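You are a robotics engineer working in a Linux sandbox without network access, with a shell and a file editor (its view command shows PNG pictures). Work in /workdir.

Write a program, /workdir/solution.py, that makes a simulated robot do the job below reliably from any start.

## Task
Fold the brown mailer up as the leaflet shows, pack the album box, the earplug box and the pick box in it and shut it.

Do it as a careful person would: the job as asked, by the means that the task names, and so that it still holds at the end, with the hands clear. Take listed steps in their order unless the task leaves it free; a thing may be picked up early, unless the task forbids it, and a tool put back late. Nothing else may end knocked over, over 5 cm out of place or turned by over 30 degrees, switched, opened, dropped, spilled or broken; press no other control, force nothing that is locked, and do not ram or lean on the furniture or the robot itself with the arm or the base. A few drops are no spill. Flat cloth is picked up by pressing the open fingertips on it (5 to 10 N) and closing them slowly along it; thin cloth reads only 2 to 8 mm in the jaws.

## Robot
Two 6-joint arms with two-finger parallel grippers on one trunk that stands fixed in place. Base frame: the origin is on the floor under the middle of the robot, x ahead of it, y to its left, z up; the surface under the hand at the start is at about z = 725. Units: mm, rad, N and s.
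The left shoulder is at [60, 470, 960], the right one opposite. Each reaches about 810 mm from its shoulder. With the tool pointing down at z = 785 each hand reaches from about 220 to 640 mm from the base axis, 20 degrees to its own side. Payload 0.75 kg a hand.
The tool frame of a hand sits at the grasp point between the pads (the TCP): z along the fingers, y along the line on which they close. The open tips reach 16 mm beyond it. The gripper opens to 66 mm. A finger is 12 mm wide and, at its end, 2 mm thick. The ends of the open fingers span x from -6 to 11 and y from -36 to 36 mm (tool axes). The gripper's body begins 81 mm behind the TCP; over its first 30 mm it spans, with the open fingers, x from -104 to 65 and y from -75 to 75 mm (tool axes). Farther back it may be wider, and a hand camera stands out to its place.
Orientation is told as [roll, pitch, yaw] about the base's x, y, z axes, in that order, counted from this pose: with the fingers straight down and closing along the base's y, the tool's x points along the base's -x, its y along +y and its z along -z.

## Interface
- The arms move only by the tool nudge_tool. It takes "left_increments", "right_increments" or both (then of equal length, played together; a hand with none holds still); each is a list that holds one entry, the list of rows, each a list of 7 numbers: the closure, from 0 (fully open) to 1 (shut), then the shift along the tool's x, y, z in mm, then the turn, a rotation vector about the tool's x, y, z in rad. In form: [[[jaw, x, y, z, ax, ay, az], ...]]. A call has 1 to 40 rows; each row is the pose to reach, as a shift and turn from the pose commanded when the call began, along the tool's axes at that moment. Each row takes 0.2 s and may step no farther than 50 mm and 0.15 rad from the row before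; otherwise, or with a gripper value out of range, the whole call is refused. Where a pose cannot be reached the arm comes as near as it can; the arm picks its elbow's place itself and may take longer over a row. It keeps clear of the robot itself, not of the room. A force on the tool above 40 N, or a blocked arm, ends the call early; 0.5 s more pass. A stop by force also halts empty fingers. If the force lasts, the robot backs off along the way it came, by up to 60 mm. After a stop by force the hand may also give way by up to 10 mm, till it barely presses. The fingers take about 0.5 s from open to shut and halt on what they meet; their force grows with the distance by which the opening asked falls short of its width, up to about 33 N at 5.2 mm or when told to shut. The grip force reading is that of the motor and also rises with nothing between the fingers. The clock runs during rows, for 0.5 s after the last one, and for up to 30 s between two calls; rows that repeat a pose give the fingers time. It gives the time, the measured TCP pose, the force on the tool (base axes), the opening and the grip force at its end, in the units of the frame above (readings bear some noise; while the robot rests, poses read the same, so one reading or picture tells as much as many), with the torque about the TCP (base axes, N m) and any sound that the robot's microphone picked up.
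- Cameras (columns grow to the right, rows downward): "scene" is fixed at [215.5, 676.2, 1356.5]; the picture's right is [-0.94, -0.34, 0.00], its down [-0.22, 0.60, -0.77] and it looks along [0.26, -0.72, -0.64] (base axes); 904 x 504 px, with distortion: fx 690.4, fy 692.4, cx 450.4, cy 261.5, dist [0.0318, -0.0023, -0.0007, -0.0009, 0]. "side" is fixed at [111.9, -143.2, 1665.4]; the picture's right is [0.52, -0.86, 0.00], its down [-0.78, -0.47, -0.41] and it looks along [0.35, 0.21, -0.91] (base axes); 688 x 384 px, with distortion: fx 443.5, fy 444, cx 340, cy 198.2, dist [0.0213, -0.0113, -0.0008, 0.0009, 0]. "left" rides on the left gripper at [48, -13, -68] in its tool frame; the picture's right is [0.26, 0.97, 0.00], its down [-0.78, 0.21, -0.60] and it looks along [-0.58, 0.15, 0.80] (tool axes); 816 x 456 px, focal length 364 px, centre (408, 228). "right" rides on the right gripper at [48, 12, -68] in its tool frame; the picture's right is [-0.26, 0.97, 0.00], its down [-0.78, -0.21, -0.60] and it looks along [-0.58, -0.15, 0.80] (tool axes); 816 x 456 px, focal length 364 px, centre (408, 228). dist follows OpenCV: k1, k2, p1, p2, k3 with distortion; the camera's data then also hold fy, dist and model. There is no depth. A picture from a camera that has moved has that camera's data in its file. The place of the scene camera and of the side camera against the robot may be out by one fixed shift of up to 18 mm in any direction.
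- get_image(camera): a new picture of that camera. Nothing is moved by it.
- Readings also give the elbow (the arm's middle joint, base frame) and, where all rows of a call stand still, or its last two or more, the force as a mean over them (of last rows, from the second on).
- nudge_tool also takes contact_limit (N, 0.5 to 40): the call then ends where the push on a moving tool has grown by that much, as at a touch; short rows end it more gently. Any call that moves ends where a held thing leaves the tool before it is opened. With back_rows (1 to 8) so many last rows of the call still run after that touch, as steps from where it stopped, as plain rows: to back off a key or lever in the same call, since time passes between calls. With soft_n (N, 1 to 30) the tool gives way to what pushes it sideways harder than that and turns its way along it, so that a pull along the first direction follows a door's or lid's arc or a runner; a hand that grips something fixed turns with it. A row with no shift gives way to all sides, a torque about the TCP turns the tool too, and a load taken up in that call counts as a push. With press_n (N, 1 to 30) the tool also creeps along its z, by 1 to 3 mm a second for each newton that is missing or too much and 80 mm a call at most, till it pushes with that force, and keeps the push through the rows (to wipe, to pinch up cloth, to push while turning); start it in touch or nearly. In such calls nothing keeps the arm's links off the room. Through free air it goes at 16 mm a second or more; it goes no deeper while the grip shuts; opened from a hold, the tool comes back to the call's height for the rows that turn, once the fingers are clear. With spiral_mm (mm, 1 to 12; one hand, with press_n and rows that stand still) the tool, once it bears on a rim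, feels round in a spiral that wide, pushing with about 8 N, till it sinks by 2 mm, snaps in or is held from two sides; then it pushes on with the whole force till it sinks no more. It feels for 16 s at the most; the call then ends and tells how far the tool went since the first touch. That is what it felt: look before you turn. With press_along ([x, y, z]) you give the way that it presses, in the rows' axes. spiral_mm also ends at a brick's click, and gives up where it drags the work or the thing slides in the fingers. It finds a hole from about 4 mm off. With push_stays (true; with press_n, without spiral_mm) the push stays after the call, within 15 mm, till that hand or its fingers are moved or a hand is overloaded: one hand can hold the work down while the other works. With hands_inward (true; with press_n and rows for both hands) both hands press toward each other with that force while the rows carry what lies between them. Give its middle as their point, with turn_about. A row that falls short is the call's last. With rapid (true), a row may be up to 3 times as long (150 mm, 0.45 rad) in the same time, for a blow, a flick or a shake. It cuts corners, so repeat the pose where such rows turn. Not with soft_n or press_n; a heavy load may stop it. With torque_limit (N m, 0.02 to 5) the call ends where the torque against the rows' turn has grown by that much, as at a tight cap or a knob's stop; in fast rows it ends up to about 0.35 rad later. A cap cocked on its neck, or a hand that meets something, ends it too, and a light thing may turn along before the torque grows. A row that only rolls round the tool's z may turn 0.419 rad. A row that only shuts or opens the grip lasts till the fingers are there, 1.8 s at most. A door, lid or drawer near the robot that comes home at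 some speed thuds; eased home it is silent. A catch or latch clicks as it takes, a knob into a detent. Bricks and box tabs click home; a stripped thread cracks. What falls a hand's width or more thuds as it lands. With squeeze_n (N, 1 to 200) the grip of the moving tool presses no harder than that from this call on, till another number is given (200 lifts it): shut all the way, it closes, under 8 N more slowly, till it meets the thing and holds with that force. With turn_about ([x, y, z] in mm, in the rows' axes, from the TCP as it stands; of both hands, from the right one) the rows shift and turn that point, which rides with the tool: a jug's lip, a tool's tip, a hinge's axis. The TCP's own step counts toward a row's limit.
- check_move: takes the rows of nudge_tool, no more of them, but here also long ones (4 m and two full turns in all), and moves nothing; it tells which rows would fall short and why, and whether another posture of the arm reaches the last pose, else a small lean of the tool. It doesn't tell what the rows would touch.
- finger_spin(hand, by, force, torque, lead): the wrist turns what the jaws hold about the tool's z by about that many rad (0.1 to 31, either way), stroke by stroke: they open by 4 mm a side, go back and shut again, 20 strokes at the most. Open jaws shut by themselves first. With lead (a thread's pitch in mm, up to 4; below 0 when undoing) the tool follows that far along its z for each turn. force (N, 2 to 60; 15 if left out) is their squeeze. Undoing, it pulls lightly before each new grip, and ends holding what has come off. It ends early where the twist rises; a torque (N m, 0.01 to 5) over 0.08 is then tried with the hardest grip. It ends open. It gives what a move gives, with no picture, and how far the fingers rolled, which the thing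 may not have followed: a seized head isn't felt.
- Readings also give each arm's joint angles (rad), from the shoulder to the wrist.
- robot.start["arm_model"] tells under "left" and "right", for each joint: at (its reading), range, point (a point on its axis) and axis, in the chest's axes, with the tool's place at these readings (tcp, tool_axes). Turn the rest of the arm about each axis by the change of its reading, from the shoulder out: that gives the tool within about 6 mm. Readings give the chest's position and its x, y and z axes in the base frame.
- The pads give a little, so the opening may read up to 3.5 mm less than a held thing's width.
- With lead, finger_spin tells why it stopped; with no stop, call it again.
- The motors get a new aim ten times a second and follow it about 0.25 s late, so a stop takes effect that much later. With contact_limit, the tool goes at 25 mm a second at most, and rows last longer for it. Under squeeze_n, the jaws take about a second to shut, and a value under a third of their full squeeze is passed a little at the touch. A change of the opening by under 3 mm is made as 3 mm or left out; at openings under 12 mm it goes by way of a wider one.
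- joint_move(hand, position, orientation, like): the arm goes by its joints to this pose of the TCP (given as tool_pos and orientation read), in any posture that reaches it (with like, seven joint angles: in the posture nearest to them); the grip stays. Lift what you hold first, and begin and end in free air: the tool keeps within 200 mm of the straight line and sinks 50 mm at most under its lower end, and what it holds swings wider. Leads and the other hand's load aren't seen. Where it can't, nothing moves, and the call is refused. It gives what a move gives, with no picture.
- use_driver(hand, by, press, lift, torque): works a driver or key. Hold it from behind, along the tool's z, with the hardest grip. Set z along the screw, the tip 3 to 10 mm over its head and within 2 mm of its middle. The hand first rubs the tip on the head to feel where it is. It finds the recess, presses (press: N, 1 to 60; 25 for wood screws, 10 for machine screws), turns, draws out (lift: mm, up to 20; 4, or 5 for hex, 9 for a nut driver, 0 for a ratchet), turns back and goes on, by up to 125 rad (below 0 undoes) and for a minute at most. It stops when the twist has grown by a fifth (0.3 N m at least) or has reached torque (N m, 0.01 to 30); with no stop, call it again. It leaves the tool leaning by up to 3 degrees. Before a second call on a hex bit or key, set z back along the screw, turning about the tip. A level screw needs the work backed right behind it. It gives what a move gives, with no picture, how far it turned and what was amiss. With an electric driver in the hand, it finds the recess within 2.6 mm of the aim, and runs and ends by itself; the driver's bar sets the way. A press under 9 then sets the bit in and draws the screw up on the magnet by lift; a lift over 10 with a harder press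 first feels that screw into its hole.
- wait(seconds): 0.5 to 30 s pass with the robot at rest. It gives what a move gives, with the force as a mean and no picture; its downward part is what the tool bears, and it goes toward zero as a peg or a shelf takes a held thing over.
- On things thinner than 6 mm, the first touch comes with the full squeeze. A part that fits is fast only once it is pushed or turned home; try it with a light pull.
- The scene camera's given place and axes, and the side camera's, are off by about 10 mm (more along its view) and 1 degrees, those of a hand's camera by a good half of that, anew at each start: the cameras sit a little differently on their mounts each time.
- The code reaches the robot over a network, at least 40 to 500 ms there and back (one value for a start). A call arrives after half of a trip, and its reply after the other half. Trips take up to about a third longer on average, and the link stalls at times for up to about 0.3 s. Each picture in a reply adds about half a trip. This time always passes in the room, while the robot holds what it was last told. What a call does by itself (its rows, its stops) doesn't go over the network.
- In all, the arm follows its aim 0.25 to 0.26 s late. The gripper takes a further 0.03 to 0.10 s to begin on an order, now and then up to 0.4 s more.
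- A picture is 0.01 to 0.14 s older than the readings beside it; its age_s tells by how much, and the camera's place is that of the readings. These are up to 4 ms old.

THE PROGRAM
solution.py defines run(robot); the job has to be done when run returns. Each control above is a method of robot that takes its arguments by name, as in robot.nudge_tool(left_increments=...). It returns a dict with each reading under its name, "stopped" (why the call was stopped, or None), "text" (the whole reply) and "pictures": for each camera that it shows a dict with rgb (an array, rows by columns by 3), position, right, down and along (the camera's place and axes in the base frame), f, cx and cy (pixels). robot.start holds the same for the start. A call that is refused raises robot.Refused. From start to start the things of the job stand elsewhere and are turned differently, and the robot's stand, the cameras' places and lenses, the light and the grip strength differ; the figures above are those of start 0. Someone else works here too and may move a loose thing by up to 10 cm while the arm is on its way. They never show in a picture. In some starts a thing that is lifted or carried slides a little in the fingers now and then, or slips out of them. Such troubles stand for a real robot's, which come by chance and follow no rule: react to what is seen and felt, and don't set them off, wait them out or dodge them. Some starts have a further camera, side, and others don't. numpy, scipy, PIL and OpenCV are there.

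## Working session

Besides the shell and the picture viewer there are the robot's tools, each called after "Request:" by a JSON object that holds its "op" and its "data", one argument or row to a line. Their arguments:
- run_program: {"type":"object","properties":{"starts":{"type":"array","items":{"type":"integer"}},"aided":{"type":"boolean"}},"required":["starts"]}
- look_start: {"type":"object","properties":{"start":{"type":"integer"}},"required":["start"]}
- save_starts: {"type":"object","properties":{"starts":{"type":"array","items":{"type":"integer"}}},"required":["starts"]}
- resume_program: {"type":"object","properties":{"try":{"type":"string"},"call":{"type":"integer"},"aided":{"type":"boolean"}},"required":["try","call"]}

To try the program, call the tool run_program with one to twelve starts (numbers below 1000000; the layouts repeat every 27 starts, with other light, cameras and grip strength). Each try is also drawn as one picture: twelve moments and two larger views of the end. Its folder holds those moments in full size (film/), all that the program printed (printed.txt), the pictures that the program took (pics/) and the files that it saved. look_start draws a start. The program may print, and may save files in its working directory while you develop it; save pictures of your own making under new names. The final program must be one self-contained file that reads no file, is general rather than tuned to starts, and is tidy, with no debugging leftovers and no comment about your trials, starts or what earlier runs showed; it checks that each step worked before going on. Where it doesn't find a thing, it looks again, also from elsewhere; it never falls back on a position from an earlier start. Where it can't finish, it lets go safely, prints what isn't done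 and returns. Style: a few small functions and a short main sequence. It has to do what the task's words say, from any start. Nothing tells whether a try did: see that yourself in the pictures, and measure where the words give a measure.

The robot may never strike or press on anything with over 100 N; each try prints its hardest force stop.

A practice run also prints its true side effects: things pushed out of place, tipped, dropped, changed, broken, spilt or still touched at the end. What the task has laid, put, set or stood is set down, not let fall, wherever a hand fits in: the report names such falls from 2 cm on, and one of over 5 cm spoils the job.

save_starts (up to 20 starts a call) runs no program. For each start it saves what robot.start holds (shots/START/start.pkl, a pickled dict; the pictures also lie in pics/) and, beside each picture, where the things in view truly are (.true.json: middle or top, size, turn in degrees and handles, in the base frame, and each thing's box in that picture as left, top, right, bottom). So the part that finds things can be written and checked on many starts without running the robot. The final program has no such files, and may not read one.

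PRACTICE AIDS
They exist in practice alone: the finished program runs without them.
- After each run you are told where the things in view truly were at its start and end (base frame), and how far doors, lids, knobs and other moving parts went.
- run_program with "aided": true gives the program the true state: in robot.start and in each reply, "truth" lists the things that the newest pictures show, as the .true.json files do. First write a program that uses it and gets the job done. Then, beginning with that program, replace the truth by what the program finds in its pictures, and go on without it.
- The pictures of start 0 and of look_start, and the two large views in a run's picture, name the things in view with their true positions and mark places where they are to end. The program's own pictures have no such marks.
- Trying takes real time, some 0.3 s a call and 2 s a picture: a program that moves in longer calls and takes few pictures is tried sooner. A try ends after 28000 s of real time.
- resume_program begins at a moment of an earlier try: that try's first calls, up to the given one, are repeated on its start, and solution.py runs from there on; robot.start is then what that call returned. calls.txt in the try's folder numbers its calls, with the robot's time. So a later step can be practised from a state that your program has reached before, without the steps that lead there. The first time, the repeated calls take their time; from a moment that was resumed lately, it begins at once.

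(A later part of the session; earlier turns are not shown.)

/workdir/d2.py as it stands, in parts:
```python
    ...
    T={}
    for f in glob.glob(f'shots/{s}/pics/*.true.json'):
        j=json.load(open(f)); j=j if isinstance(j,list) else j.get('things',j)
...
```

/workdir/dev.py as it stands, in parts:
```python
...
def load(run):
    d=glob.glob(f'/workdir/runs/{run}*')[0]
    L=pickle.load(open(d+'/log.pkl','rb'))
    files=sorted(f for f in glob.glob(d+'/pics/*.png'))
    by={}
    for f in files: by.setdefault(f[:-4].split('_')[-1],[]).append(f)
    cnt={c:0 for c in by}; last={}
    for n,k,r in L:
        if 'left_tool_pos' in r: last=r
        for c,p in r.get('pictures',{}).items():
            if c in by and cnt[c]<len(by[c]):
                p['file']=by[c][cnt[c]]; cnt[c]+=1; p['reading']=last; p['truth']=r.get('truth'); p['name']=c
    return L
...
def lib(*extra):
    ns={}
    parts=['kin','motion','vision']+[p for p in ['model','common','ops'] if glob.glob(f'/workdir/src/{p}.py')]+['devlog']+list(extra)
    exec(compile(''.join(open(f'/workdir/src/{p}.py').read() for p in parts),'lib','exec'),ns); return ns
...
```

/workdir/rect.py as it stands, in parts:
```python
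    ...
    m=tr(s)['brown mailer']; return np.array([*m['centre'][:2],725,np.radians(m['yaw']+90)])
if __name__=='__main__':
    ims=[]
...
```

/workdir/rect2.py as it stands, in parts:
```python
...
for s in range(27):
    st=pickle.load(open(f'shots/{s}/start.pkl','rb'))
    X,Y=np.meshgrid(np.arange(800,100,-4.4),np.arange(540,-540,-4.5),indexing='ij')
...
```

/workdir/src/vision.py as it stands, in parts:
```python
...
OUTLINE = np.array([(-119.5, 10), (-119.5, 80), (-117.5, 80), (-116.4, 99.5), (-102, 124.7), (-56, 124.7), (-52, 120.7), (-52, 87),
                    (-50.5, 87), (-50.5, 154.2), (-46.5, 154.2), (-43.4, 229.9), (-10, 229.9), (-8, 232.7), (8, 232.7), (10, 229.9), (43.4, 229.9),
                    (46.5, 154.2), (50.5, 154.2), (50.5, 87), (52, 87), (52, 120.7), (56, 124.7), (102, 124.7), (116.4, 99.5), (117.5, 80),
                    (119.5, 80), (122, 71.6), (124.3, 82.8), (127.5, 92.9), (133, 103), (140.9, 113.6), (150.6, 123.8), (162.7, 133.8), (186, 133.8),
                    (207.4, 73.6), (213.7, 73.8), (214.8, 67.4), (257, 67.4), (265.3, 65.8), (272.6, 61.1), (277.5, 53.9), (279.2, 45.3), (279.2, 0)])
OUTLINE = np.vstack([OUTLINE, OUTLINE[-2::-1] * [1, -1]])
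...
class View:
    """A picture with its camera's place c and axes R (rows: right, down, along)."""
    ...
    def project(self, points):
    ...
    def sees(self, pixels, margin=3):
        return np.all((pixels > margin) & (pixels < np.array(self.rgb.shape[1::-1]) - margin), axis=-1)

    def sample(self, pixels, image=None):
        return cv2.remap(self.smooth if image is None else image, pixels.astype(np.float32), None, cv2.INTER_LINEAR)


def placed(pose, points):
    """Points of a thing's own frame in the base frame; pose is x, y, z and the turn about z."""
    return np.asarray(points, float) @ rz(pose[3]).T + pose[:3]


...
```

View /workdir/pics/a.png

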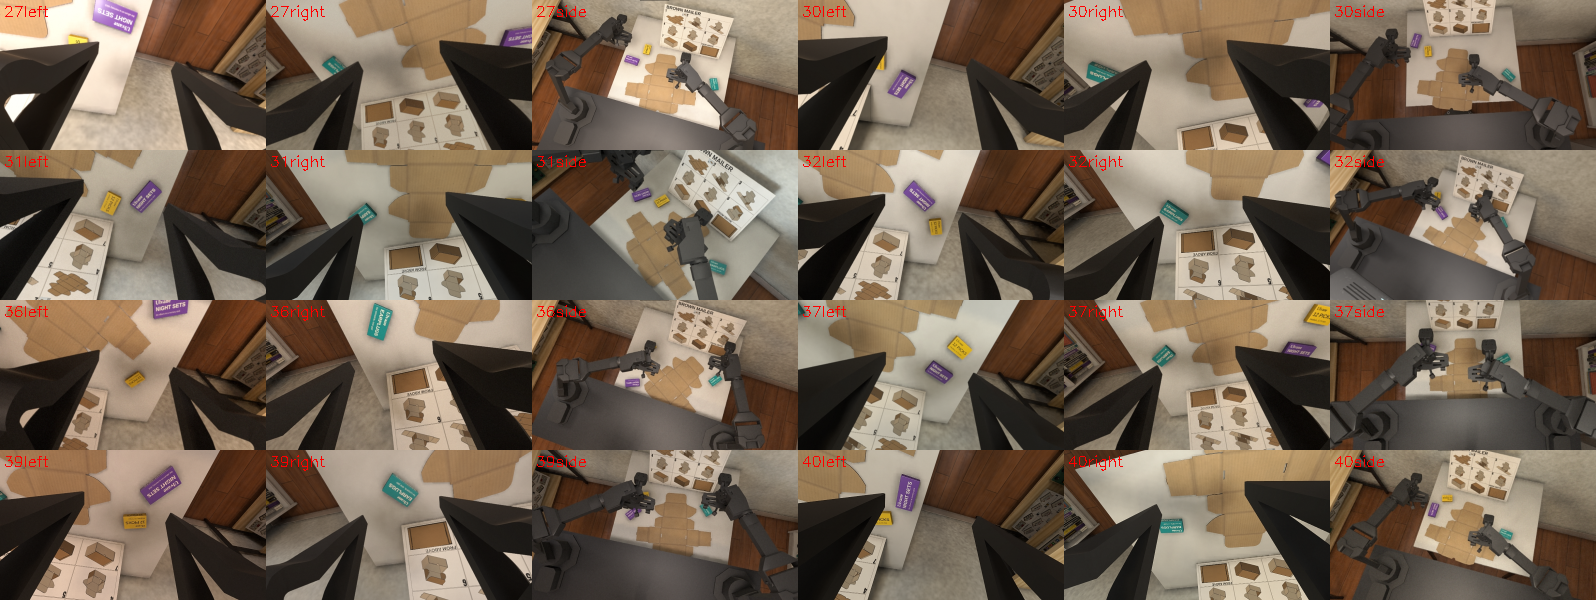

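```bash
cd /workdir; cat > cs.py <<'E'
from dev import *
ns=lib(); globals().update({k:v for k,v in ns.items() if not k.startswith('__') and k not in('load','run')})
def shot(s):
    S=pickle.load(open(f'shots/{s}/start.pkl','rb')); T={}
    for f in glob.glob(f'shots/{s}/pics/*.true.json'):
        j=json.load(open(f)); j=j if isinstance(j,list) else j.get('things',j)
        for t in j: T[t['name'].replace(' box','').replace('brown ','')]=t
    P={n:np.array([*T[n]['centre'][:2],725,np.radians(T[n]['yaw']+90*(n=='mailer'))]) for n in ('mailer','album','earplug','pick') if n in T}
    return S,P
if __name__=='__main__':
  rows=[]
  for s in range(47):
    S,P=shot(s)
    for c,p in S['pictures'].items():
        v=View(p); g=np.mgrid[-110:270:4,-260:260:4].reshape(2,-1).T
        d=np.array([cv2.pointPolygonTest(OUTLINE.astype(np.float32),(float(a),float(b)),True) for a,b in g]) if s==0 and c=='scene' else d
        px=v.project(placed(P['mailer'],np.c_[g,0*g[:,0]])); ok=v.sees(px); col=v.sample(px[None])[0]
        rb=np.log(col[:,0]/col[:,2]); rg=np.log(col[:,0]/col[:,1]); lum=col.mean(1)
        t=ok&(d<-25); k=ok&(d>20)
        if t.sum()<300 or k.sum()<100: continue
        t&=lum>0.6*np.percentile(lum[t],90); t&=rb<np.percentile(rb[t],20)+0.15
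        k&=rb>np.median(rb[t])+0.15
        if k.sum()<50: continue
        rows.append([s,list(S['pictures']).index(c),np.median(lum[t]),np.median(rb[t]),np.median(rg[t]),np.median(lum[k])/np.median(lum[t]),np.median(rb[k])-np.median(rb[t]),np.median(rg[k])-np.median(rg[t]),np.percentile(lum,3)/np.median(lum[t])])
  rows=np.array(rows); print(len(rows)); print('lum rb rg | card: lumratio drb drg dark')
  print(np.percentile(rows[:,2:],[0,2,10,50,90,98,100],axis=0))
  print(rows[np.argsort(rows[:,6])[:6]])
E
python3 cs.py
```

```text
188
lum rb rg | card: lumratio drb drg dark
[[119.99  -0.08  -0.05   0.59   0.37   0.01   0.  ]
 [134.18   0.05   0.     0.67   0.38   0.14   0.  ]
 [150.92   0.12   0.03   0.7    0.4    0.15   0.  ]
 [181.14   0.19   0.08   0.75   0.42   0.16   0.  ]
 [221.54   0.27   0.11   0.83   0.44   0.17   0.35]
 [242.83   0.3    0.14   0.92   0.48   0.19   0.51]
 [253.35   0.36   0.23   1.     0.66   0.24   0.58]]
[[ 13.     1.   193.61   0.19   0.08   0.85   0.37   0.14   0.  ]
 [ 33.     0.   224.4    0.12   0.05   0.74   0.38   0.15   0.35]
 [ 24.     1.   134.23   0.19   0.06   0.89   0.38   0.15   0.  ]
 [ 45.     3.   195.7    0.14   0.05   0.75   0.38   0.14   0.31]
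 [ 28.     3.   181.43   0.12   0.03   0.76   0.38   0.14   0.29]
 [ 25.     1.   182.7    0.2    0.06   0.94   0.39   0.15   0.  ]]/workdir/cs.py:18: RuntimeWarning: invalid value encountered in divide
  rb=np.log(col[:,0]/col[:,2]); rg=np.log(col[:,0]/col[:,1]); lum=col.mean(1)
```

```bash
cd /workdir; for f in 3 4 5 14; do echo "--- exp$f"; cat src/exp$f.py; done; for r in 005 012 013 014 018; do echo == $r; cut -c1-170 runs/${r}_*/printed.txt | tail -22; done
```

```text
--- exp3


def arc(hinge, r, a):
    a = np.radians(a)
    return hinge + r * np.cos(a), 1.4 + r * np.sin(a)


def main(robot):
    body = Body(robot); L, R = body.arms
    pose = restore(body, BLOB)["pose"]
    hold = tool(-30, 25, -124); T = tool(0, 50, 90)
    body.move({R: [at(pose, (0, -50, 60), hold, 0), at(pose, (0, -50, 8), hold, 0)], L: [at(pose, (25, 236, 80), T, 40, 1), at(pose, (25, 236, 6), T, 40, 1)]}, 180, free=True); report(body, "above", pose)
    h = at(pose, (0, -50, 3), hold, 0)
    body.move({R: [h, pushing(R, h, [0, 0, -14])], L: [at(pose, (25, 235, 0), T, 40, 1), pushing(L, at(pose, (25, 235, 0), T, 40, 1), [0, 0, -3])]}, 30); report(body, f"down", pose); print(R.force)
    body.move({L: [pushing(L, at(pose, (25, 229, 0), T, 40, 1), [0, -6, -3])]}, 20); report(body, f"in", pose)
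    for a in (8, 20, 35):
        d = np.radians(a)
        body.move({L: [pushing(L, at(pose, (25, *arc(156, 73, a)), T, 40, 1), [0, -4 * np.cos(d), -4 * np.sin(d)])]}, 40); report(body, f"lift {a}", pose)
    look(body, "scene")
    body.move({L: [at(pose, (25, 240, 35), T, 40, 1), at(pose, (25, 240, 2), T, 40, 1)]}, 100); report(body, f"off", pose)
    body.move({L: [at(pose, (25, 213, 1.5), T, 40, 1)]}, 60); report(body, f"under", pose)
    def go(v, z):
        body.move({L: [at(pose, (25, v, z), T, 40, 1)]}, 120); report(body, f"go {v} {z}", pose)
    go(205, 25)
    if robot.truth["left inner wall"]["now"] + robot.truth["left wall top"]["now"] + robot.truth["left outer wall"]["now"] < 10: return
    for v, z in [(180, 55), (213, 3), (180, 55), (140, 70), (190, 10)]:
        go(v, z)
    body.robot.wait(seconds=5); report(body, "wait", pose)
    look(body, "scene")
    for v, z in [(150, 3), (130, 3), (120, 25), (100, 45), (130, 3), (100, 45), (84, 55), (130, 10)]:
        go(v, z)
        if v == 84: look(body, "scene")
    body.robot.wait(seconds=5); report(body, "wait", pose)
    look(body, "scene")
--- exp4


def tip(arm, pose, finger):
    p, R = arm.pose()
    return rz(pose[3]).T @ (p + R @ [4, finger * arm.width / 2, 0] - pose[:3])


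def press(body, arm, pose, point, axes, width, push):
    body.move({arm: [at(pose, (*point, 25), axes, width), at(pose, (*point, 8), axes, width)]}, 150, free=True)
    body.move({arm: [at(pose, (*point, 3), axes, width), at(pose, (*point, 3), axes, width, push=push)]}, 40)


def release(body, arm):
    body.move({arm: [arm.goal._replace(push=np.zeros(3)), arm.goal._replace(p=arm.goal.p + [0, 0, 25], push=np.zeros(3))]}, 120)


def main(robot):
    body = Body(robot); L, R = body.arms
    pose = restore(body, BLOB)["pose"]
    W = 40; old = None
    for flap, name, U, V, r, hp in [(("back ear", 1), "Lbe", 85, 124.7, 44.7, (85, -45)), (("inner", 1), "Lin", 22, 229.9, 72, (15, -45))]:
        press(body, R, pose, hp, tool(90, 22, -90), 50, (0, 4, -17))
        print(R.force, tip(R, pose, 1), tip(R, pose, -1))
        for lean, N, top in ((25, 10, 12), (12, 10, 12), (25, 13, 12), (25, 10, 55)):
            pose, old = follow(robot, pose, old)
            T = tool(0, lean, 90)
            body.move({L: [at(pose, (U, V + 8, 40), T, W, 1), at(pose, (U, V + 6, 6), T, W, 1)]}, 150, free=True)
            def edge(a, f, down=0):
                d = np.radians(a)
                return at(pose, (U, V - r + r * np.cos(d) + np.sin(d), 1.4 + r * np.sin(d) - np.cos(d)), T, W, 1, (0, -f * np.cos(d), -f * np.sin(d) - down))
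            body.move({L: [at(pose, (U, V + 5, 0), T, W, 1), at(pose, (U, V + 5, 0), T, W, 1, (0, 0, -3)), edge(0, 0, 3), edge(0, N, 3)]}, 30, rest=False)
            o = f"{name} lean {lean} N {N}:"
            for path in ([], [edge(a, N) for a in (4, 8, 12)], [edge(a, N * (1 - a / 150)) for a in (20, 30, 40, 55)])[:3 if top > 20 else 2]:
                if path: body.move({L: path}, 20, rest=False)
                a, b = np.radians([hinge(robot, name), hinge(robot, "Ltop") * (name == "Lin")])
                o += f" {tip(L, pose, 1).round(1)} edge {(44.7 * np.sin(a) if r < 50 else 68.9 * np.sin(a + b) + 6.6 * np.sin(b)):.1f} F{L.force[1]:.0f};"
            print(o, angles(robot))
            g = L.goal._replace(push=np.zeros(3))
            body.move({L: [g, g._replace(p=g.p + [0, 12, 12])]}, 80)
        report(body, "free", pose, [L])
        release(body, R)
    checkpoint(body, "lifted", pose=pose)
--- exp5


def tip(arm, pose, finger):
    p, R = arm.pose()
    return rz(pose[3]).T @ (p + R @ [4, finger * arm.width / 2, 0] - pose[:3])


def press(body, arm, pose, point, axes, width, push):
    body.move({arm: [at(pose, (*point, 25), axes, width), at(pose, (*point, 8), axes, width)]}, 150, free=True)
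    body.move({arm: [at(pose, (*point, 3), axes, width), at(pose, (*point, 3), axes, width, push=push)]}, 40)


def release(body, arm):
    body.move({arm: [arm.goal._replace(push=np.zeros(3)), arm.goal._replace(p=arm.goal.p + [0, 0, 25], push=np.zeros(3))]}, 120)


def main(robot):
    body = Body(robot); L, R = body.arms
    pose = restore(body, BLOB)["pose"]
    pose = pose + [-1, 0, 0, 0.0]
    W = 40
    press(body, R, pose, (-15, -25), tool(90, 30, -90), 46, (0, 1, -16))
    T2 = tool(0, 52, 90); U = 104
    body.move({L: [at(pose, (U, 145, 60), T2, W, 1), at(pose, (U, 140, 4), T2, W, 1)]}, 120, free=True)
    body.move({L: [at(pose, (U, 110, 2), T2, W, 1), at(pose, (U, 90, 1.5), T2, W, 1, (0, -1, -1)), at(pose, (U, 78, 1.5), T2, W, 1, (0, -4, -1))]}, 40, rest=False); report(body, f"under", pose, [L])
    def wall(a):
        return at(pose, folded({"back": a}, "back", (U, 76, 0)), tool(-min(a, 90), 55, 90), W, 1, (0, -3 * (a < 25), 0))
    now = 0
    for a in (12, 30, 60, 15, 90, 45, 110, 60, 125, 70, 140, 75):
        body.move({L: [wall(x) for x in np.linspace(now, a, 6)[1:]]}, 60); report(body, f"wall {a}", pose, [L]); now = a
        if a in (90, 45, 125, 75): look(body, "scene")
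        if a == 45: checkpoint(body, "ninety", pose=pose)
    checkpoint(body, "up", pose=pose)
--- exp14


def swap(body, old, new):
    leave_front(body, old)
    body.move({old: [slack(old.goal, (0, 170 * old.side, 20))], new: [slack(on_front(body, new, 105, 50), (0, 170 * new.side, 20))]}, 200); follow(body)
    grip_front(body, new); follow(body); report(body, "swapped")


def main(robot):
    body = Body(robot); L, R = body.arms
    restore(body, BLOB); follow(body)
    fold_ear(body, L, "front")
    fold_ear(body, L, "back")
    body.move({L: [slack(L.goal, (0, 70, 30))]}, 200)
    swap(body, R, L)
    fold_ear(body, R, "front")
    fold_ear(body, R, "back")
    body.move({R: [slack(R.goal, (0, -70, 30))]}, 200); follow(body)
    checkpoint(body, "ears")
    raise_side(body, R, L)
    stand_back(body, R)
    checkpoint(body, "raised")
    roll_side(body, R)
    checkpoint(body, "right")
    swap(body, L, R)
    body.move({L: [slack(L.goal, (0, 60, 0))]}, 200)
    raise_side(body, L, R)
    roll_side(body, L)
    leave_front(body, R)
    body.move({R: [slack(R.goal, (0, -140, 20))]}, 200); follow(body); report(body, "tray")
    look(body, "scene")
    checkpoint(body, "tray")
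== 005
  8 survey 173 0.28: l(-30,111,131.2) e(-1.2,-1.0,0.6) w66 r(-27,-273,194.3) e(0.6,2.2,-0.6) w66 | M[347, 9, 726] -91 t0 
 10 survey 187 0.43: l(-0,101,129.4) e(-0.7,0.6,-1.1) w66 r(-23,-273,193.8) e(0.2,1.9,-0.8) w66 | M[347, 9, 726] -91 t0 
 12 survey 154 0.59: l(50,111,127.7) e(0.4,1.0,0.3) w66 r(-24,-273,193.8) e(0.2,1.9,-0.8) w66 | M[347, 9, 726] -91 t0 
 14 survey 196 0.61: l(30,161,150.7) e(-0.7,0.8,0.4) w66 r(-27,-272,194.3) e(0.2,1.0,-0.6) w66 | M[347, 9, 726] -91 t0 
 17 survey 242 0.56: l(-29,246,195.2) e(0.7,-0.6,0.3) w66 r(4,-124,124.4) e(1.3,2.3,0.7) w66 | M[347, 9, 726] -91 t0 
 19 survey 216 0.53: l(-30,247,194.6) e(0.1,-0.4,-0.2) w66 r(-19,-127,126.8) e(0.6,1.0,0.1) w66 | M[347, 9, 726] -91 t0 
 21 survey 167 0.51: l(-29,247,195.3) e(0.6,0.1,0.5) w66 r(-26,-110,128.6) e(0.4,-0.6,0.3) w66 | M[347, 9, 726] -91 t0 
 23 survey 187 0.51: l(-29,247,195.0) e(0.5,0.2,0.2) w66 r(1,-99,130.7) e(0.7,0.5,-0.2) w66 | M[347, 9, 726] -91 t0 
 25 survey 152 0.54: l(-29,247,195.7) e(0.6,0.1,0.9) w66 r(50,-111,132.5) e(0.3,-0.9,2.1) w66 | M[347, 9, 726] -91 t0 
 27 survey 190 0.54: l(-29,247,195.7) e(0.6,0.1,1.0) w66 r(30,-160,149.8) e(0.3,-0.0,0.1) w66 | M[347, 9, 726] -91 t0 
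[347.6    5.43 725.11] -1.599207833442183
[-1.44  0.69 -0.21  2.84 -0.47 -2.34 -0.04 -0.14] [-0.41 -1.2  10.94] [0.16 0.38 0.07] [[ 0.43  0.4   1.92  3.07  1.49 -0.56]
 [-0.82 -0.82 -1.76 -1.24 -2.58 -2.14]]
[ 0.    0.29  0.05 -1.45  0.89 -0.06 -0.03 -0.01] [  2.6    2.   -10.41] [-0.14 -0.26  0.02] [[-0.07  0.37  3.36  1.38  3.6   0.95]
 [-0.13 -0.54 -1.58 -0.93 -2.2   0.89]]
CHECKPOINT cal 28
 31 shape: l(342,169,850.4) e(1.9,-1.2,0.4) w66 r(352,-20,760.0) e(2.2,-0.1,0.0) w66 | M[347, 9, 726] -91 t0 
 34 shape: l(342,169,850.4) e(1.9,-1.2,0.4) w66 r(347,-21,760.0) e(-2.5,-1.3,0.0) w66 | M[347, 9, 726] -91 t0 
 37 shape: l(341,168,850.4) e(0.9,-1.5,0.4) w66 r(353,-18,760.3) e(2.5,1.8,0.3) w0 | M[347, 9, 726] -91 t0 
 39 shape: l(341,168,851.0) e(1.3,-2.3,1.0) w66 r(348,-20,759.5) e(-1.5,-0.5,-0.5) w0 | M[347, 9, 726] -91 t0 
 41 shape: l(341,168,851.0) e(1.3,-2.3,1.0) w66 r(351,-18,760.0) e(1.2,1.7,0.0) w0 | M[347, 9, 726] -91 t0 
 43 shape: l(341,168,851.0) e(1.3,-2.3,1.0) w66 r(350,-21,759.5) e(-0.2,-1.1,-0.5) w0 | M[347, 9, 726] -91 t0 
== 012
lean 25 N 6: [-1: 85.3,125.4,0.8 edge z 0.0 F9] [0: 85.4,125.6,0.8 edge z 0.0 F8] [4: 84.8,125.3,1.4 edge z 1.0 F4] [8: 84.7,125.5,4.2 edge z 3.7 F4] [12: 85.0,125.3,6.5 
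lean 50 N 6: [-1: 87.3,126.1,1.5 edge z 0.2 F11] [0: 86.4,126.3,1.2 edge z 0.2 F9] [4: 82.0,126.4,1.7 edge z 0.4 F6] [8: 81.7,125.6,5.0 edge z 2.3 F5] [12: 81.5,125.9,6.6
lean 60 N 3: [-1: 87.1,126.7,2.4 edge z 0.0 F5] [0: 86.8,127.0,2.0 edge z 0.1 F4] [4: 84.0,126.1,2.9 edge z 0.4 F2] [8: 84.2,126.0,5.5 edge z 2.7 F4] [12: 84.5,125.8,9.0 
lean 0 N 6: [-1: 77.6,110.0,2.2 edge z -0.0 F2] [0: 72.8,104.5,2.2 edge z 0.0 F-1] [4: 71.4,104.5,5.4 edge z 0.0 F-0] [8: 71.1,104.8,7.0 edge z 0.0 F-1] [12: 73.1,102.8,1
lean 50 N 3: [-1: 86.4,126.7,1.3 edge z 0.1 F7] [0: 85.5,125.8,1.5 edge z 0.1 F6] [4: 83.2,126.2,1.5 edge z 0.1 F3] [8: 77.4,116.4,7.6 edge z 0.1 F-2] [12: 78.1,116.1,10.
== 013
FAILED a move ended early: stopped in row 6 (right hand): the force on the tool passed its limit at 45 N (the readings are from after the stop); the commanded pose is now
== 014
[-1.3 -4.9 18.8] [ 59.48 -42.91   4.75] [109.58 -42.78   4.85]
Lbe lean 25 N 10: [ 85.4 126.5   0.6] edge -0.0 F17; [ 84.9 125.6   6.8] edge 6.0 F13; M347,9,-1 Lbe=8
Lbe lean 12 N 10: [ 86.2 127.1   0.1] edge -0.0 F14; [ 85.5 126.4   5.5] edge 5.9 F12; M347,9,-1 Lbe=8
Lbe lean 25 N 13: [ 85.5 126.6   0.9] edge -0.0 F22; [ 84.1 126.    4.8] edge 4.1 F16; M347,8,-1 Lbe=5
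Lbe lean 25 N 10: [ 84.9 127.4   0.4] edge -0.0 F18; [ 84.6 127.4   4.5] edge 3.9 F13; [ 85.4 109.8  37.6] edge 35.7 F8; M347,8,-1 Lbe=53
19 free: l(85,118,49.8) e(0,0,0) | M347,8,-1 Lbe=23
[ 0.6 -4.6 20.3] [-10.19 -44.48   4.5 ] [ 39.91 -44.4    4.56]
Lin lean 25 N 10: [ 21.2 232.1  -0.2] edge -0.0 F18; [ 21.8 231.1  14.2] edge 14.0 F10; M347,8,-1 Lbe=23 Lin=6 Ltop=5
Lin lean 12 N 10: [ 21.4 232.2  -0.6] edge 0.9 F15; [ 21.  230.5  13.6] edge 15.2 F14; M347,7,-1 Lbe=23 Lin=6 Ltop=6
Lin lean 25 N 13: [ 20.4 232.7   0.2] edge 1.0 F20; [  2.6 206.1  16.8] edge 20.5 F1; M345,6,1 Lbe=23 Lin=8 Lout=11 Ltop=8
Lin lean 25 N 10: [ 20.4 232.4  -0.4] edge 1.3 F17; [ 14.5 220.3  16.5] edge 24.0 F4; [ 15.1 199.3  55.5] edge 37.7 F4; M344,6,1 Lbe=23 Lin=14 Lout=15 Ltop=17
39 free: l(21,212,71.8) e(-1,1,-0) | M344,6,1 Lbe=23 Lin=-0 Lout=3 Ltop=2
CHECKPOINT lifted 40
== 018
4 under: l(105,62,26) e(1,3,1) | M344,6,1 back=6 Lbe=35 Lout=3 Ltop=2
5 back 20: l(100,61,39) e(-1,2,-5) | M344,6,1 back=22 Lbe=30 Lout=3 Ltop=2
6 back 40: l(93,61,56) e(0,5,-6) | M344,6,1 back=42 Lbe=30 Lout=3 Ltop=2
7 back 60: l(80,61,67) e(2,8,-7) | M344,6,1 back=63 Lbe=30 Lout=3
8 back free: | M343,7,2 back=22 Lbe=24 Lout=4 Ltop=2
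11 dragged: l(-8,137,5) e(-8,-3,2) r(-22,-19,5) e(-12,6,2) | M351,7,1 back=22 Lbe=24 Ltop=2
18 prised: l(-81,91,44) e(-1,2,-2) | M352,6,1 back=22 Lbe=24 Lfe=54 Lout=3 Ltop=2
19 free: | M352,6,1 back=22 Lbe=24 Lfe=24 Lout=3 Ltop=2
CHECKPOINT fear 25
27 under: l(-109,59,24) e(-5,1,-1) | M352,6,1 back=22 front=6 Lbe=24 Lfe=33 Lout=3 Ltop=2
28 front 45: l(-84,57,57) e(-8,2,-4) | M353,6,2 t11 back=23 front=14 Lbe=24 Lfe=30 Lout=4 Ltop=2 Rout=2
29 front 90: l(-25,66,61) e(-3,3,-4) | M355,7,0 t7 back=23 front=75 Lbe=24 Lfe=25 Lout=4 Ltop=2 Rout=2
30 front 135: l(8,61,45) e(-10,-1,-2) | M367,8,-9 back=23 front=97 Lbe=24 Lfe=24 Ltop=2
32 back off: | M368,8,-9 back=23 front=67 Lbe=24 Lfe=24 Lout=3 Ltop=2
33 front free: | M368,8,-9 back=23 front=51 Lfe=24 Lout=3 Ltop=2
CHECKPOINT front 33
```

```bash
cd /workdir; for r in 019 020 021; do echo == $r; cut -c1-150 runs/${r}_*/printed.txt | tail -16; done; sed -n '/^def main/,/^BLOB/p' runs/020_*/solution.py | cut -c1-200 | head -30; for r in 033 034; do echo == $r; cut -c1-150 runs/${r}_*/printed.txt | tail -24; done
```

```text
== 019
CHECKPOINT ready 8
9 top 100: l(-41,40,64) e(-1,-5,8) | M375,3,-9 back=22 front=100 Lbe=23 Lfe=22 Ltop=2
10 free: | M375,2,-9 back=22 front=39 Lbe=23 Lfe=22 Lout=3
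11 top 100: l(-41,40,64) e(-0,-5,8) | M376,2,-9 back=22 front=100 Lbe=23 Lfe=21 Ltop=2
12 dwell: | M376,3,-9 back=22 front=101 Lbe=23 Lfe=15 Ltop=2
13 free: | M376,2,-9 back=22 front=43 Lbe=23 Lfe=18 Lout=2
14 top 120: l(-20,44,52) e(2,-1,2) | M377,2,-9 back=22 front=119 Lbe=23 Lfe=3 Ltop=4
15 free: | M377,2,-9 back=22 front=65 Lbe=23 Lfe=14
16 top 142: l(-11,43,37) e(-4,-2,0) | M377,3,-9 back=22 front=137 Lbe=23 Lfe=-4 Ltop=4 Rfe=-4
17 free: | M377,3,-9 back=22 front=73 Lbe=23 Lfe=7 Ltop=4
CHECKPOINT over 18
== 020
1 start: l(-104,49,36) e(1,1,-1) | M377,3,-9 back=22 front=73 Lbe=23 Lfe=7
2 top 135: l(-16,43,39) e(-2,-2,1) | M377,3,-9 back=22 front=138 Lbe=23 Lfe=-6 Ltop=4 Rfe=-6
3 free: | M377,3,-9 back=22 front=81 Lbe=23 Lfe=5 Ltop=4
4 top 135: l(-15,44,40) e(-0,-1,2) | M377,3,-9 back=22 front=138 Lbe=23 Lfe=-7 Ltop=4 Rfe=-7
5 dwell: | M377,3,-9 back=22 front=139 Lbe=23 Lfe=-9 Ltop=4 Rfe=-8
6 free: | M377,3,-9 back=22 front=83 Lbe=23 Ltop=4
7 top 150: l(-12,43,30) e(-6,-2,3) | M377,3,-9 back=22 front=148 Lbe=23 Lfe=-30 Ltop=4 Rfe=-28
8 free: | M377,3,-9 back=22 front=85 Lbe=23 Lfe=-4 Ltop=4 Rfe=-10
9 later: | M377,3,-9 back=22 front=85 Lbe=23 Lfe=-4 Ltop=4 Rfe=-10
CHECKPOINT over 10
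== 021
7 dragged: l(-2,143,5) e(-2,-1,2) r(3,-145,5) e(3,-1,2) | M368,3,-1 front=85 Lbe=23 Lfe=-4 Ltop=4 Rfe=-10
10 settled: l(-5,144,5) e(-5,-0,2) r(4,-144,6) e(4,-0,3) | M368,3,-1 front=85 Lbe=23 Lfe=-4 Ltop=4 Rfe=-10
11 after: | M368,3,-1 front=85 Lbe=23 Lfe=-4 Ltop=4 Rfe=-10
14 straddle: r(216,-44,77) e(-0,-1,1) | M369,3,-1 front=85 Lbe=23 Lfe=-4 Ltop=3
CHECKPOINT straddle 14
15 lid 60: r(123,-47,167) e(-1,-0,-1) | M369,3,-1 t1 front=85 Lbe=23 Lfe=-4 Ltop=3 lid=6
16 lid 100: r(-1,-55,179) e(1,-2,-1) | M368,3,-1 t1 back=96 front=85 Lbe=23 Lfe=-4 Ltop=3 lid=7
17 lid 130: r(-85,-54,142) e(2,-1,1) | M368,3,-2 t3 front=85 Lbe=24 Lfe=-4 Lout=-11 Ltop=9 lid=22 Rfe=-10
18 lid 145: r(-120,-53,106) e(0,0,-0) | M367,2,-2 front=85 Lbe=2 Lfe=-4 Lout=-2 Ltop=4 lid=20 Rfe=-10
20 back: r(62,-50,184) e(-1,-0,-1) | M367,2,-2 back=74 front=85 Lbe=12 Lfe=-4 lid=9
21 free: | M367,2,-2 back=67 front=85 Lbe=12 Lfe=-4 lid=8
CHECKPOINT walls 22
def main(robot):
    body = Body(robot); L, R = body.arms
    restore(body, BLOB); follow(body)
    def on(a, f=2.6, r=55):
        place, push = face({"front": a}, "front", (-49 - r, 45), f)
        return way(body, L, place, (0, 30, 100), 0, 0, push)
    body.move({L: [slack(L.goal, (-5, 0, 0))]}, 150, free=True); report(body, "start", [L])
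    for top, dwell in ((135, 0), (135, 15), (150, 0)):
        body.move({L: [on(a, r=50) for a in np.linspace(50, top, 8)]}, 70); report(body, f"top {top}", [L])
        if dwell: body.take(robot.wait(seconds=dwell)); report(body, "dwell")
        body.move({L: [on(a, 0, 50) for a in np.linspace(top, 50, 6)]}, 90); report(body, "free")
    body.take(robot.wait(seconds=10)); report(body, "later")
    look(body, "scene")
    checkpoint(body, "over")


BLOB = 'gASVmggAAAAAAAB9lCiMBGxlZnSUfZQojARoYW5klGgBjARzaWRllEc/8AAAAAAAAIwGZXJyb3JzlIwWbnVtcHkuX2NvcmUubXVsdGlhcnJheZSMDF9yZWNvbnN0cnVjdJSTlIwFbnVtcHmUjAduZGFycmF5lJOUSwCFlEMBYpSHlFKUKEsBSw6FlGgJjAVk
== 033
5 push 2 w0.0 : r(67,-56,59) e(2,-1,1) | M353,-3,-5 t2 back=74 front=91 Lin=94 lid=19 Rin=100 Rtop=80
[11.4  4.  -5.7]
6 push 4 w0.0 : r(61,-55,59) e(0,-0,0) | M351,-5,-7 t2 back=74 front=91 Lin=94 lid=19 Rin=100 Rtop=80
[11.2  3.  -5.8]
7 push 6 w0.0 : r(52,-54,60) e(-4,1,0) | M345,-8,-10 t4 back=74 front=91 Lin=94 lid=19 Rin=100 Rtop=80
[13.7  2.9 -6.8]
8 push 8 w0.0 : r(44,-54,58) e(-8,1,-2) | M341,-11,-13 t5 back=74 front=91 Lin=94 lid=19 Rin=100 Rtop=80
[15.2  0.9 -6.9]
9 push 10 w0.0 : r(39,-53,57) e(-10,2,-3) | M338,-14,-15 t6 back=74 front=91 Lin=94 lid=19 Rin=100 Rtop=80
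[15.9  0.9 -5.5]
10 free w0.0 : r(81,-175,75) e(-1,-0,-0) | M348,-4,-6 back=74 front=91 Lin=94 Rin=100 Rtop=80
CHECKPOINT forced 11
== 034
2 135: r(5,-20,45) e(-2,-0,0) | M367,2,-2 back=138 front=72 Lbe=-5 Lfe=-4 Ltop=4 lid=7 Rbe=-6
3 more: r(0,-20,41) e(-1,0,4) | M366,2,-3 back=144 front=72 Lbe=-17 Lfe=-4 Ltop=4 lid=7 Rbe=-16
4 more: r(-2,-20,36) e(2,-0,8) | M366,2,-3 back=148 front=72 Lbe=-27 Lfe=-4 Ltop=4 lid=4 Rbe=-26
5 more: r(-5,-20,32) e(4,-0,14) | M366,2,-3 back=152 front=64 Lbe=-38 Lfe=-4 Ltop=4 lid=2 Rbe=-37
6 dwell: | M366,2,-3 back=159 front=51 Lbe=-65 Lfe=-4 Ltop=4 lid=-2 Rbe=-65
8 free: | M366,2,-3 front=68 Lbe=-32 Lfe=-4 Ltop=4 Rbe=-32
11 135: r(-6,-23,41) e(3,-3,-2) | M367,2,-2 back=86 front=140 Lbe=-32 Lfe=-8 Ltop=4 lid=5 Rbe=-32 Rfe=-10
12 more: r(1,-22,36) e(3,-2,0) | M369,2,-2 back=86 front=146 Lbe=-32 Lfe=-21 Ltop=4 lid=5 Rbe=-32 Rfe=-21
13 more: r(9,-21,32) e(6,-1,5) | M374,3,0 back=86 front=150 Lbe=-32 Lfe=-32 Ltop=4 lid=5 Rbe=-32 Rfe=-31
14 more: r(13,-20,26) e(6,-0,8) | M374,3,0 back=86 front=158 Lbe=-32 Lfe=-59 Ltop=4 lid=5 Rbe=-32 Rfe=-59
15 dwell: | M374,3,0 back=86 front=162 Lbe=-32 Lfe=-77 Ltop=4 lid=5 Rbe=-32 Rfe=-77
17 free: | M374,3,0 Lbe=-32 Lfe=-41 Ltop=4 Rfe=-41
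CHECKPOINT walls 17
```

```bash
cd /workdir; cat > top.py <<'E'
from cs import *
ims=[]
g=np.mgrid[950:50:-4,650:-650:-4].astype(float); G=np.dstack([g[0],g[1],np.full_like(g[0],725)])
for s in range(27):
    S,P=shot(s); acc=[]
    for c in ('side','scene'):
        v=View(S['pictures'][c]); px=v.project(G); im=v.sample(px)*v.sees(px)[...,None]; im=im/np.percentile(im[60:180,80:245],90)*220; acc.append(im)
    im=np.where((acc[0].mean(2)>0.6*acc[1].mean(2))[...,None],acc[0],acc[1]).clip(0,255).astype(np.uint8)[:,:,::-1].copy()
    for y in (-400,0,400): cv2.line(im,((650-y)//4,0),((650-y)//4,225),(255,0,0),1)
    for x in (200,400,600): cv2.line(im,(0,(950-x)//4),(325,(950-x)//4),(255,0,0),1)
    cv2.putText(im,str(s),(3,16),0,0.55,(0,0,255),2); ims.append(im)
ims+= [ims[0]*0]*3
cv2.imwrite('pics/a.png',np.vstack([np.hstack(ims[i:i+6]) for i in range(0,30,6)]))
E
python3 top.py
```

```text
(no output)
```

View /workdir/pics/a.png

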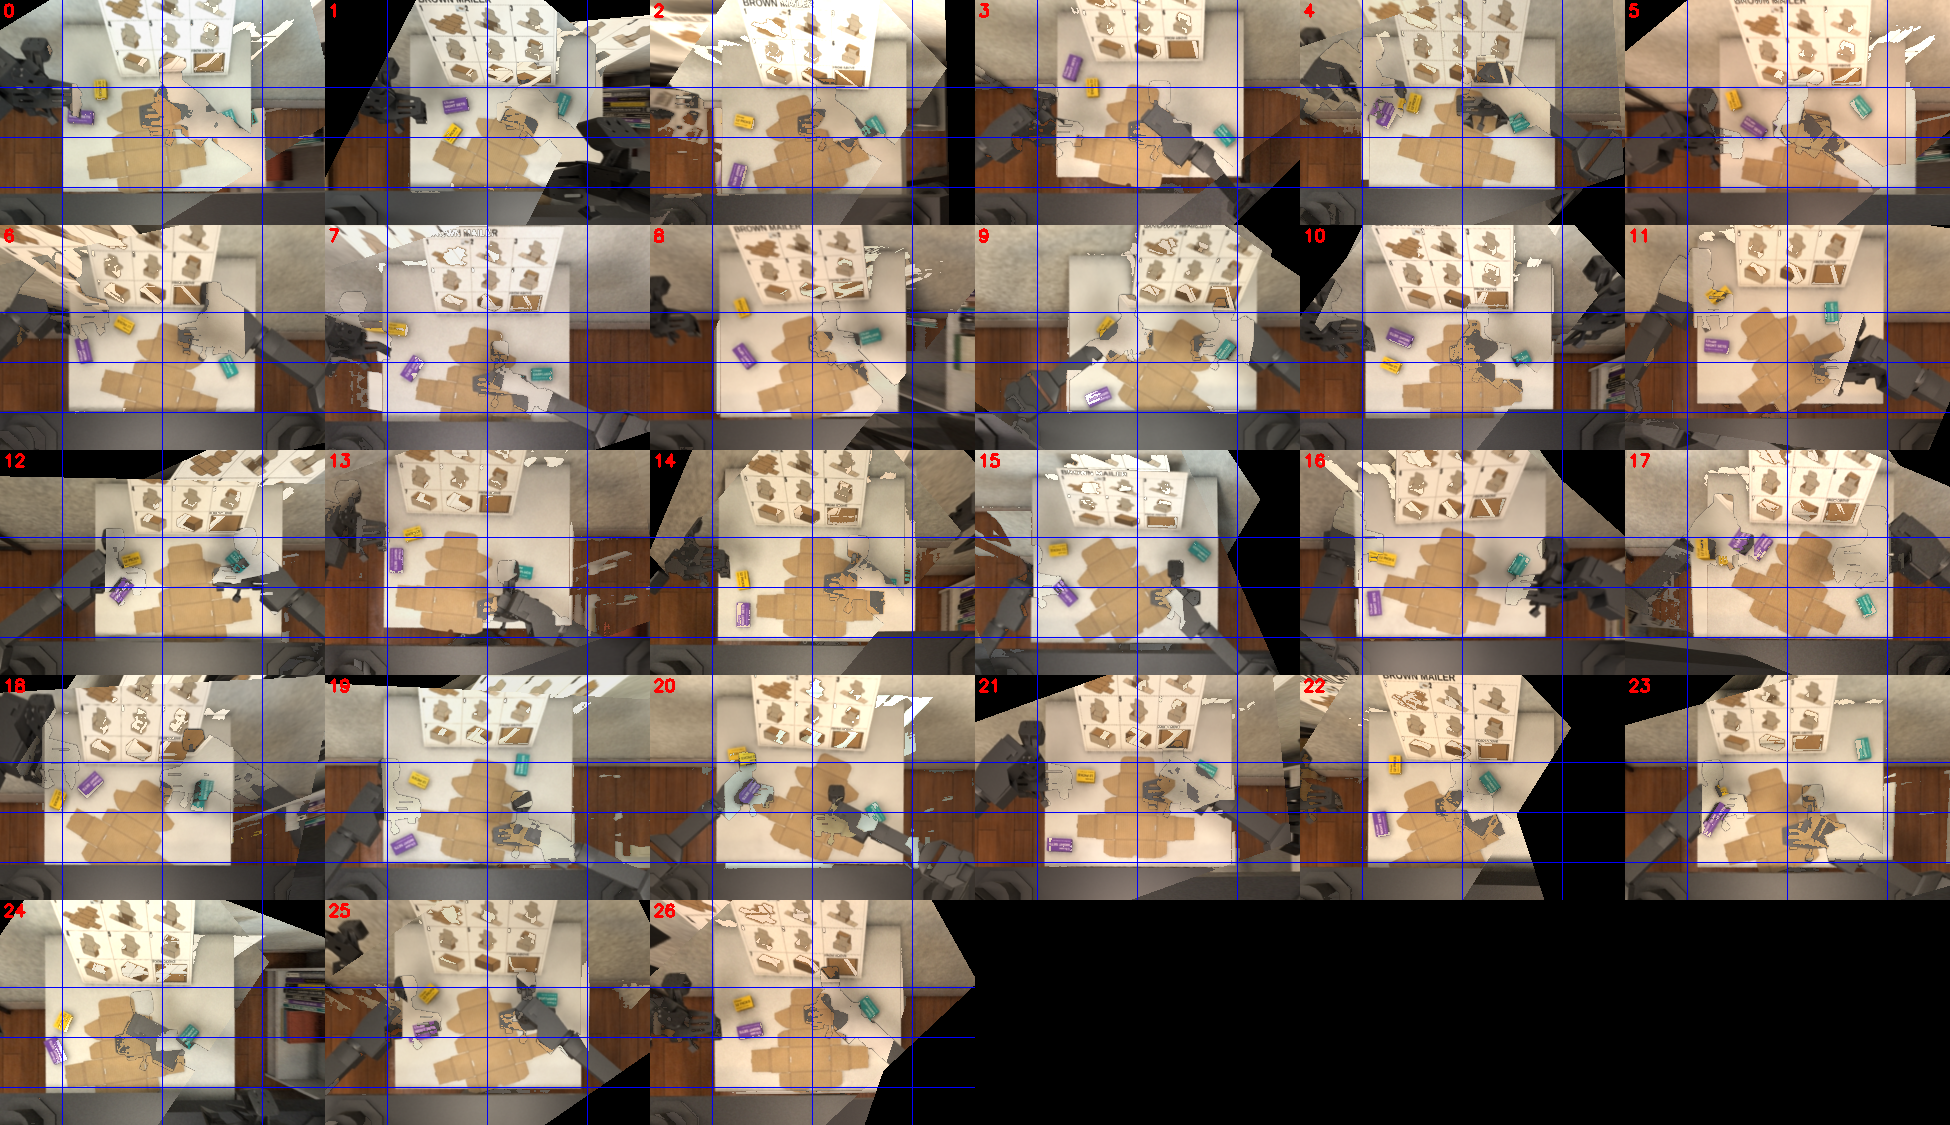

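```bash
cd /workdir; python3 - <<'E'
from cs import *
L=load('013'); print(L[-1][2]['text'][:900]); print(L[-1][2]['stopped']); print([k for k in L[-1][2]])
ims=[]
for s in (5,22,1):
    S,P=shot(s)
    for c in ('scene','side'):
        im=S['pictures'][c]['rgb'][:,:,::-1]; ims.append(cv2.resize(im,(688,384)))
        if s==5: print(c,im.shape)
cv2.imwrite('pics/a.png',np.hstack(ims[:2]))
E
```

```text
time: 70.0
left_tool_pos: [321.0, 256.5, 935.9]
left_orientation: [-0.045, -0.016, -1.061]
left_contact_force: [1.5, -1.9, 1.0]
left_ft_torque: [0.08, 0.05, -0.08]
left_gripper_width: 66.0
left_finger_force: 0.0
left_joint angles: [0.658, 0.017, 0.0, 1.977, 0.052, 1.152, -0.428]
left_elbow: [111.0, 431.1, 1259.1]
right_tool_pos: [436.4, -41.8, 760.3]
right_orientation: [0.482, 0.009, -0.571]
right_contact_force: [-1.2, -1.3, 2.9]
right_ft_torque: [-0.06, 0.07, -0.01]
right_gripper_width: 65.7
right_finger_force: 0.1
right_joint angles: [0.817, 0.771, 0.0, 1.511, 0.243, 0.396, 1.187]
right_elbow: [232.1, -286.1, 1133.1]
right joints allow a turn about the tool's z of: [1.92, -4.189]
chest position: [-0.2, -0.2, 960.0]
chest axes: [[1.0, 0.0, 0.0001], [0.0, 1.0, 0.0], [-0.0001, 0.0, 1.0]]
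stops so far: 1, the hardest at 45 N
stopped in row 6 (right hand): the force on the tool passed its l
stopped in row 6 (right hand): the force on the tool passed its limit at 45 N (the readings are from after the stop); the commanded pose is now the measured one
['stopped', 'text', 'time', 'left_tool_pos', 'left_orientation', 'left_contact_force', 'left_ft_torque', 'left_gripper_width', 'left_finger_force', 'left_joint angles', 'left_elbow', 'right_tool_pos', 'right_orientation', 'right_contact_force', 'right_ft_torque', 'right_gripper_width', 'right_finger_force', 'right_joint angles', 'right_elbow', "right joints allow a turn about the tool's z of", 'chest position', 'chest axes', 'stops so far', 'stopped in row 6 (right hand)', 'truth', 'pictures']
scene (504, 904, 3)
side (384, 688, 3)
```

View /workdir/pics/a.png

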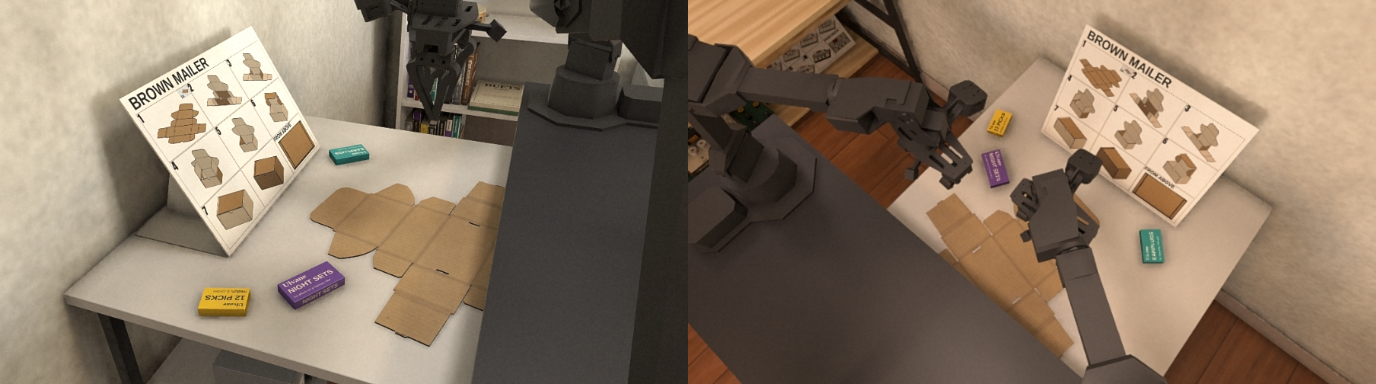

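```bash
cd /workdir; python3 - <<'E'
from cs import *
S,P=shot(5); V=[View(S['pictures'][c]) for c in ('scene','side')]
for a,b in [((120,98),(402,26)),((252,27),(570,131)),((229,254),(353,131)),((320,148),(490,224))]:
    r=least_squares(lambda x:np.r_[V[0].project(x)-np.array(a)*904/688,V[1].project(x)-b],[650,0,800]); print(r.x.round(),r.fun.round())
E
sed -n '/^def main/,/^BLOB/p' runs/005_*/solution.py | head -14; sed -n '/^def main/,/^BLOB/p' runs/039_*/solution.py | head -3
```

```text
[ 750.  102. 1004.] [ 2.  2.  1. -5.]
[ 739. -308. 1006.] [ 3.  2.  1. -3.]
[597. 106. 748.] [ 1.  0.  1. -2.]
[ 598. -311.  746.] [-1. -0. -1.  1.]
def main(robot):
    body = Body(robot); L, R = body.arms
    pose = true_mailer(robot)
    for a in body.arms: body.jump(a, np.array([330, 260 * a.side, 920.]), tool(-60 * a.side))
    pose = survey(body, pose)
    print(pose[:3], np.degrees(pose[3]))
    for a in body.arms: print(np.degrees(a.errors[:8]), a.errors[8:11], np.degrees(a.errors[11:]), a.lag * 1000)
    checkpoint(body, "cal", pose=pose)
    # shape of the right gripper
    body.move({L: [(np.array([340, 170, 850.]), tool(-90, 15, 90), 66.)]}, 150)
    for yaw, w in [(0, 66), (90, 66), (90, 0), (45, 0), (0, 0), (135, 0)]:
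        body.move({R: [(np.array([350, -20, 760.]), tool(yaw), float(w))]}, 150, hold=2)
        look(body, "left"); look(body, "right") if yaw == 90 else 0; report(body, "shape")

def main(robot):
    body = Body(robot); L, R = body.arms
    restore(body, BLOB); follow(body)
```

```bash
cd /workdir; python3 - <<'E'
import glob,pickle,re
seen=set()
for d in sorted(glob.glob('runs/*')):
    try: L=pickle.load(open(d+'/log.pkl','rb'))
    except Exception: continue
    for n,k,r in L:
        for t in (r.get('text') or r.get('refused') or '').split('\n'):
            key=re.sub(r'[-\d.]+','#',t)[:60]
            if key not in seen and not re.match(r'(left|right)_|time|chest',t): seen.add(key); print(d[5:8],t[:330])
E
```

```text
004 left joints allow a turn about the tool's z of: [4.014, -1.92]
004 taken
004 right joints allow a turn about the tool's z of: [1.92, -4.014]
009 left hand out of reach, approached as far as the arm can: row 6 (row 6: joint 2 at its end (1 is at the shoulder); short by 3.0 mm and 0.0 rad)
013 stops so far: 1, the hardest at 45 N
013 stopped in row 6 (right hand): the force on the tool passed its limit at 45 N (the readings are from after the stop); the commanded pose is now the measured one
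017 row 6 steps farther than a row can; nothing moved
027 heard: click
```

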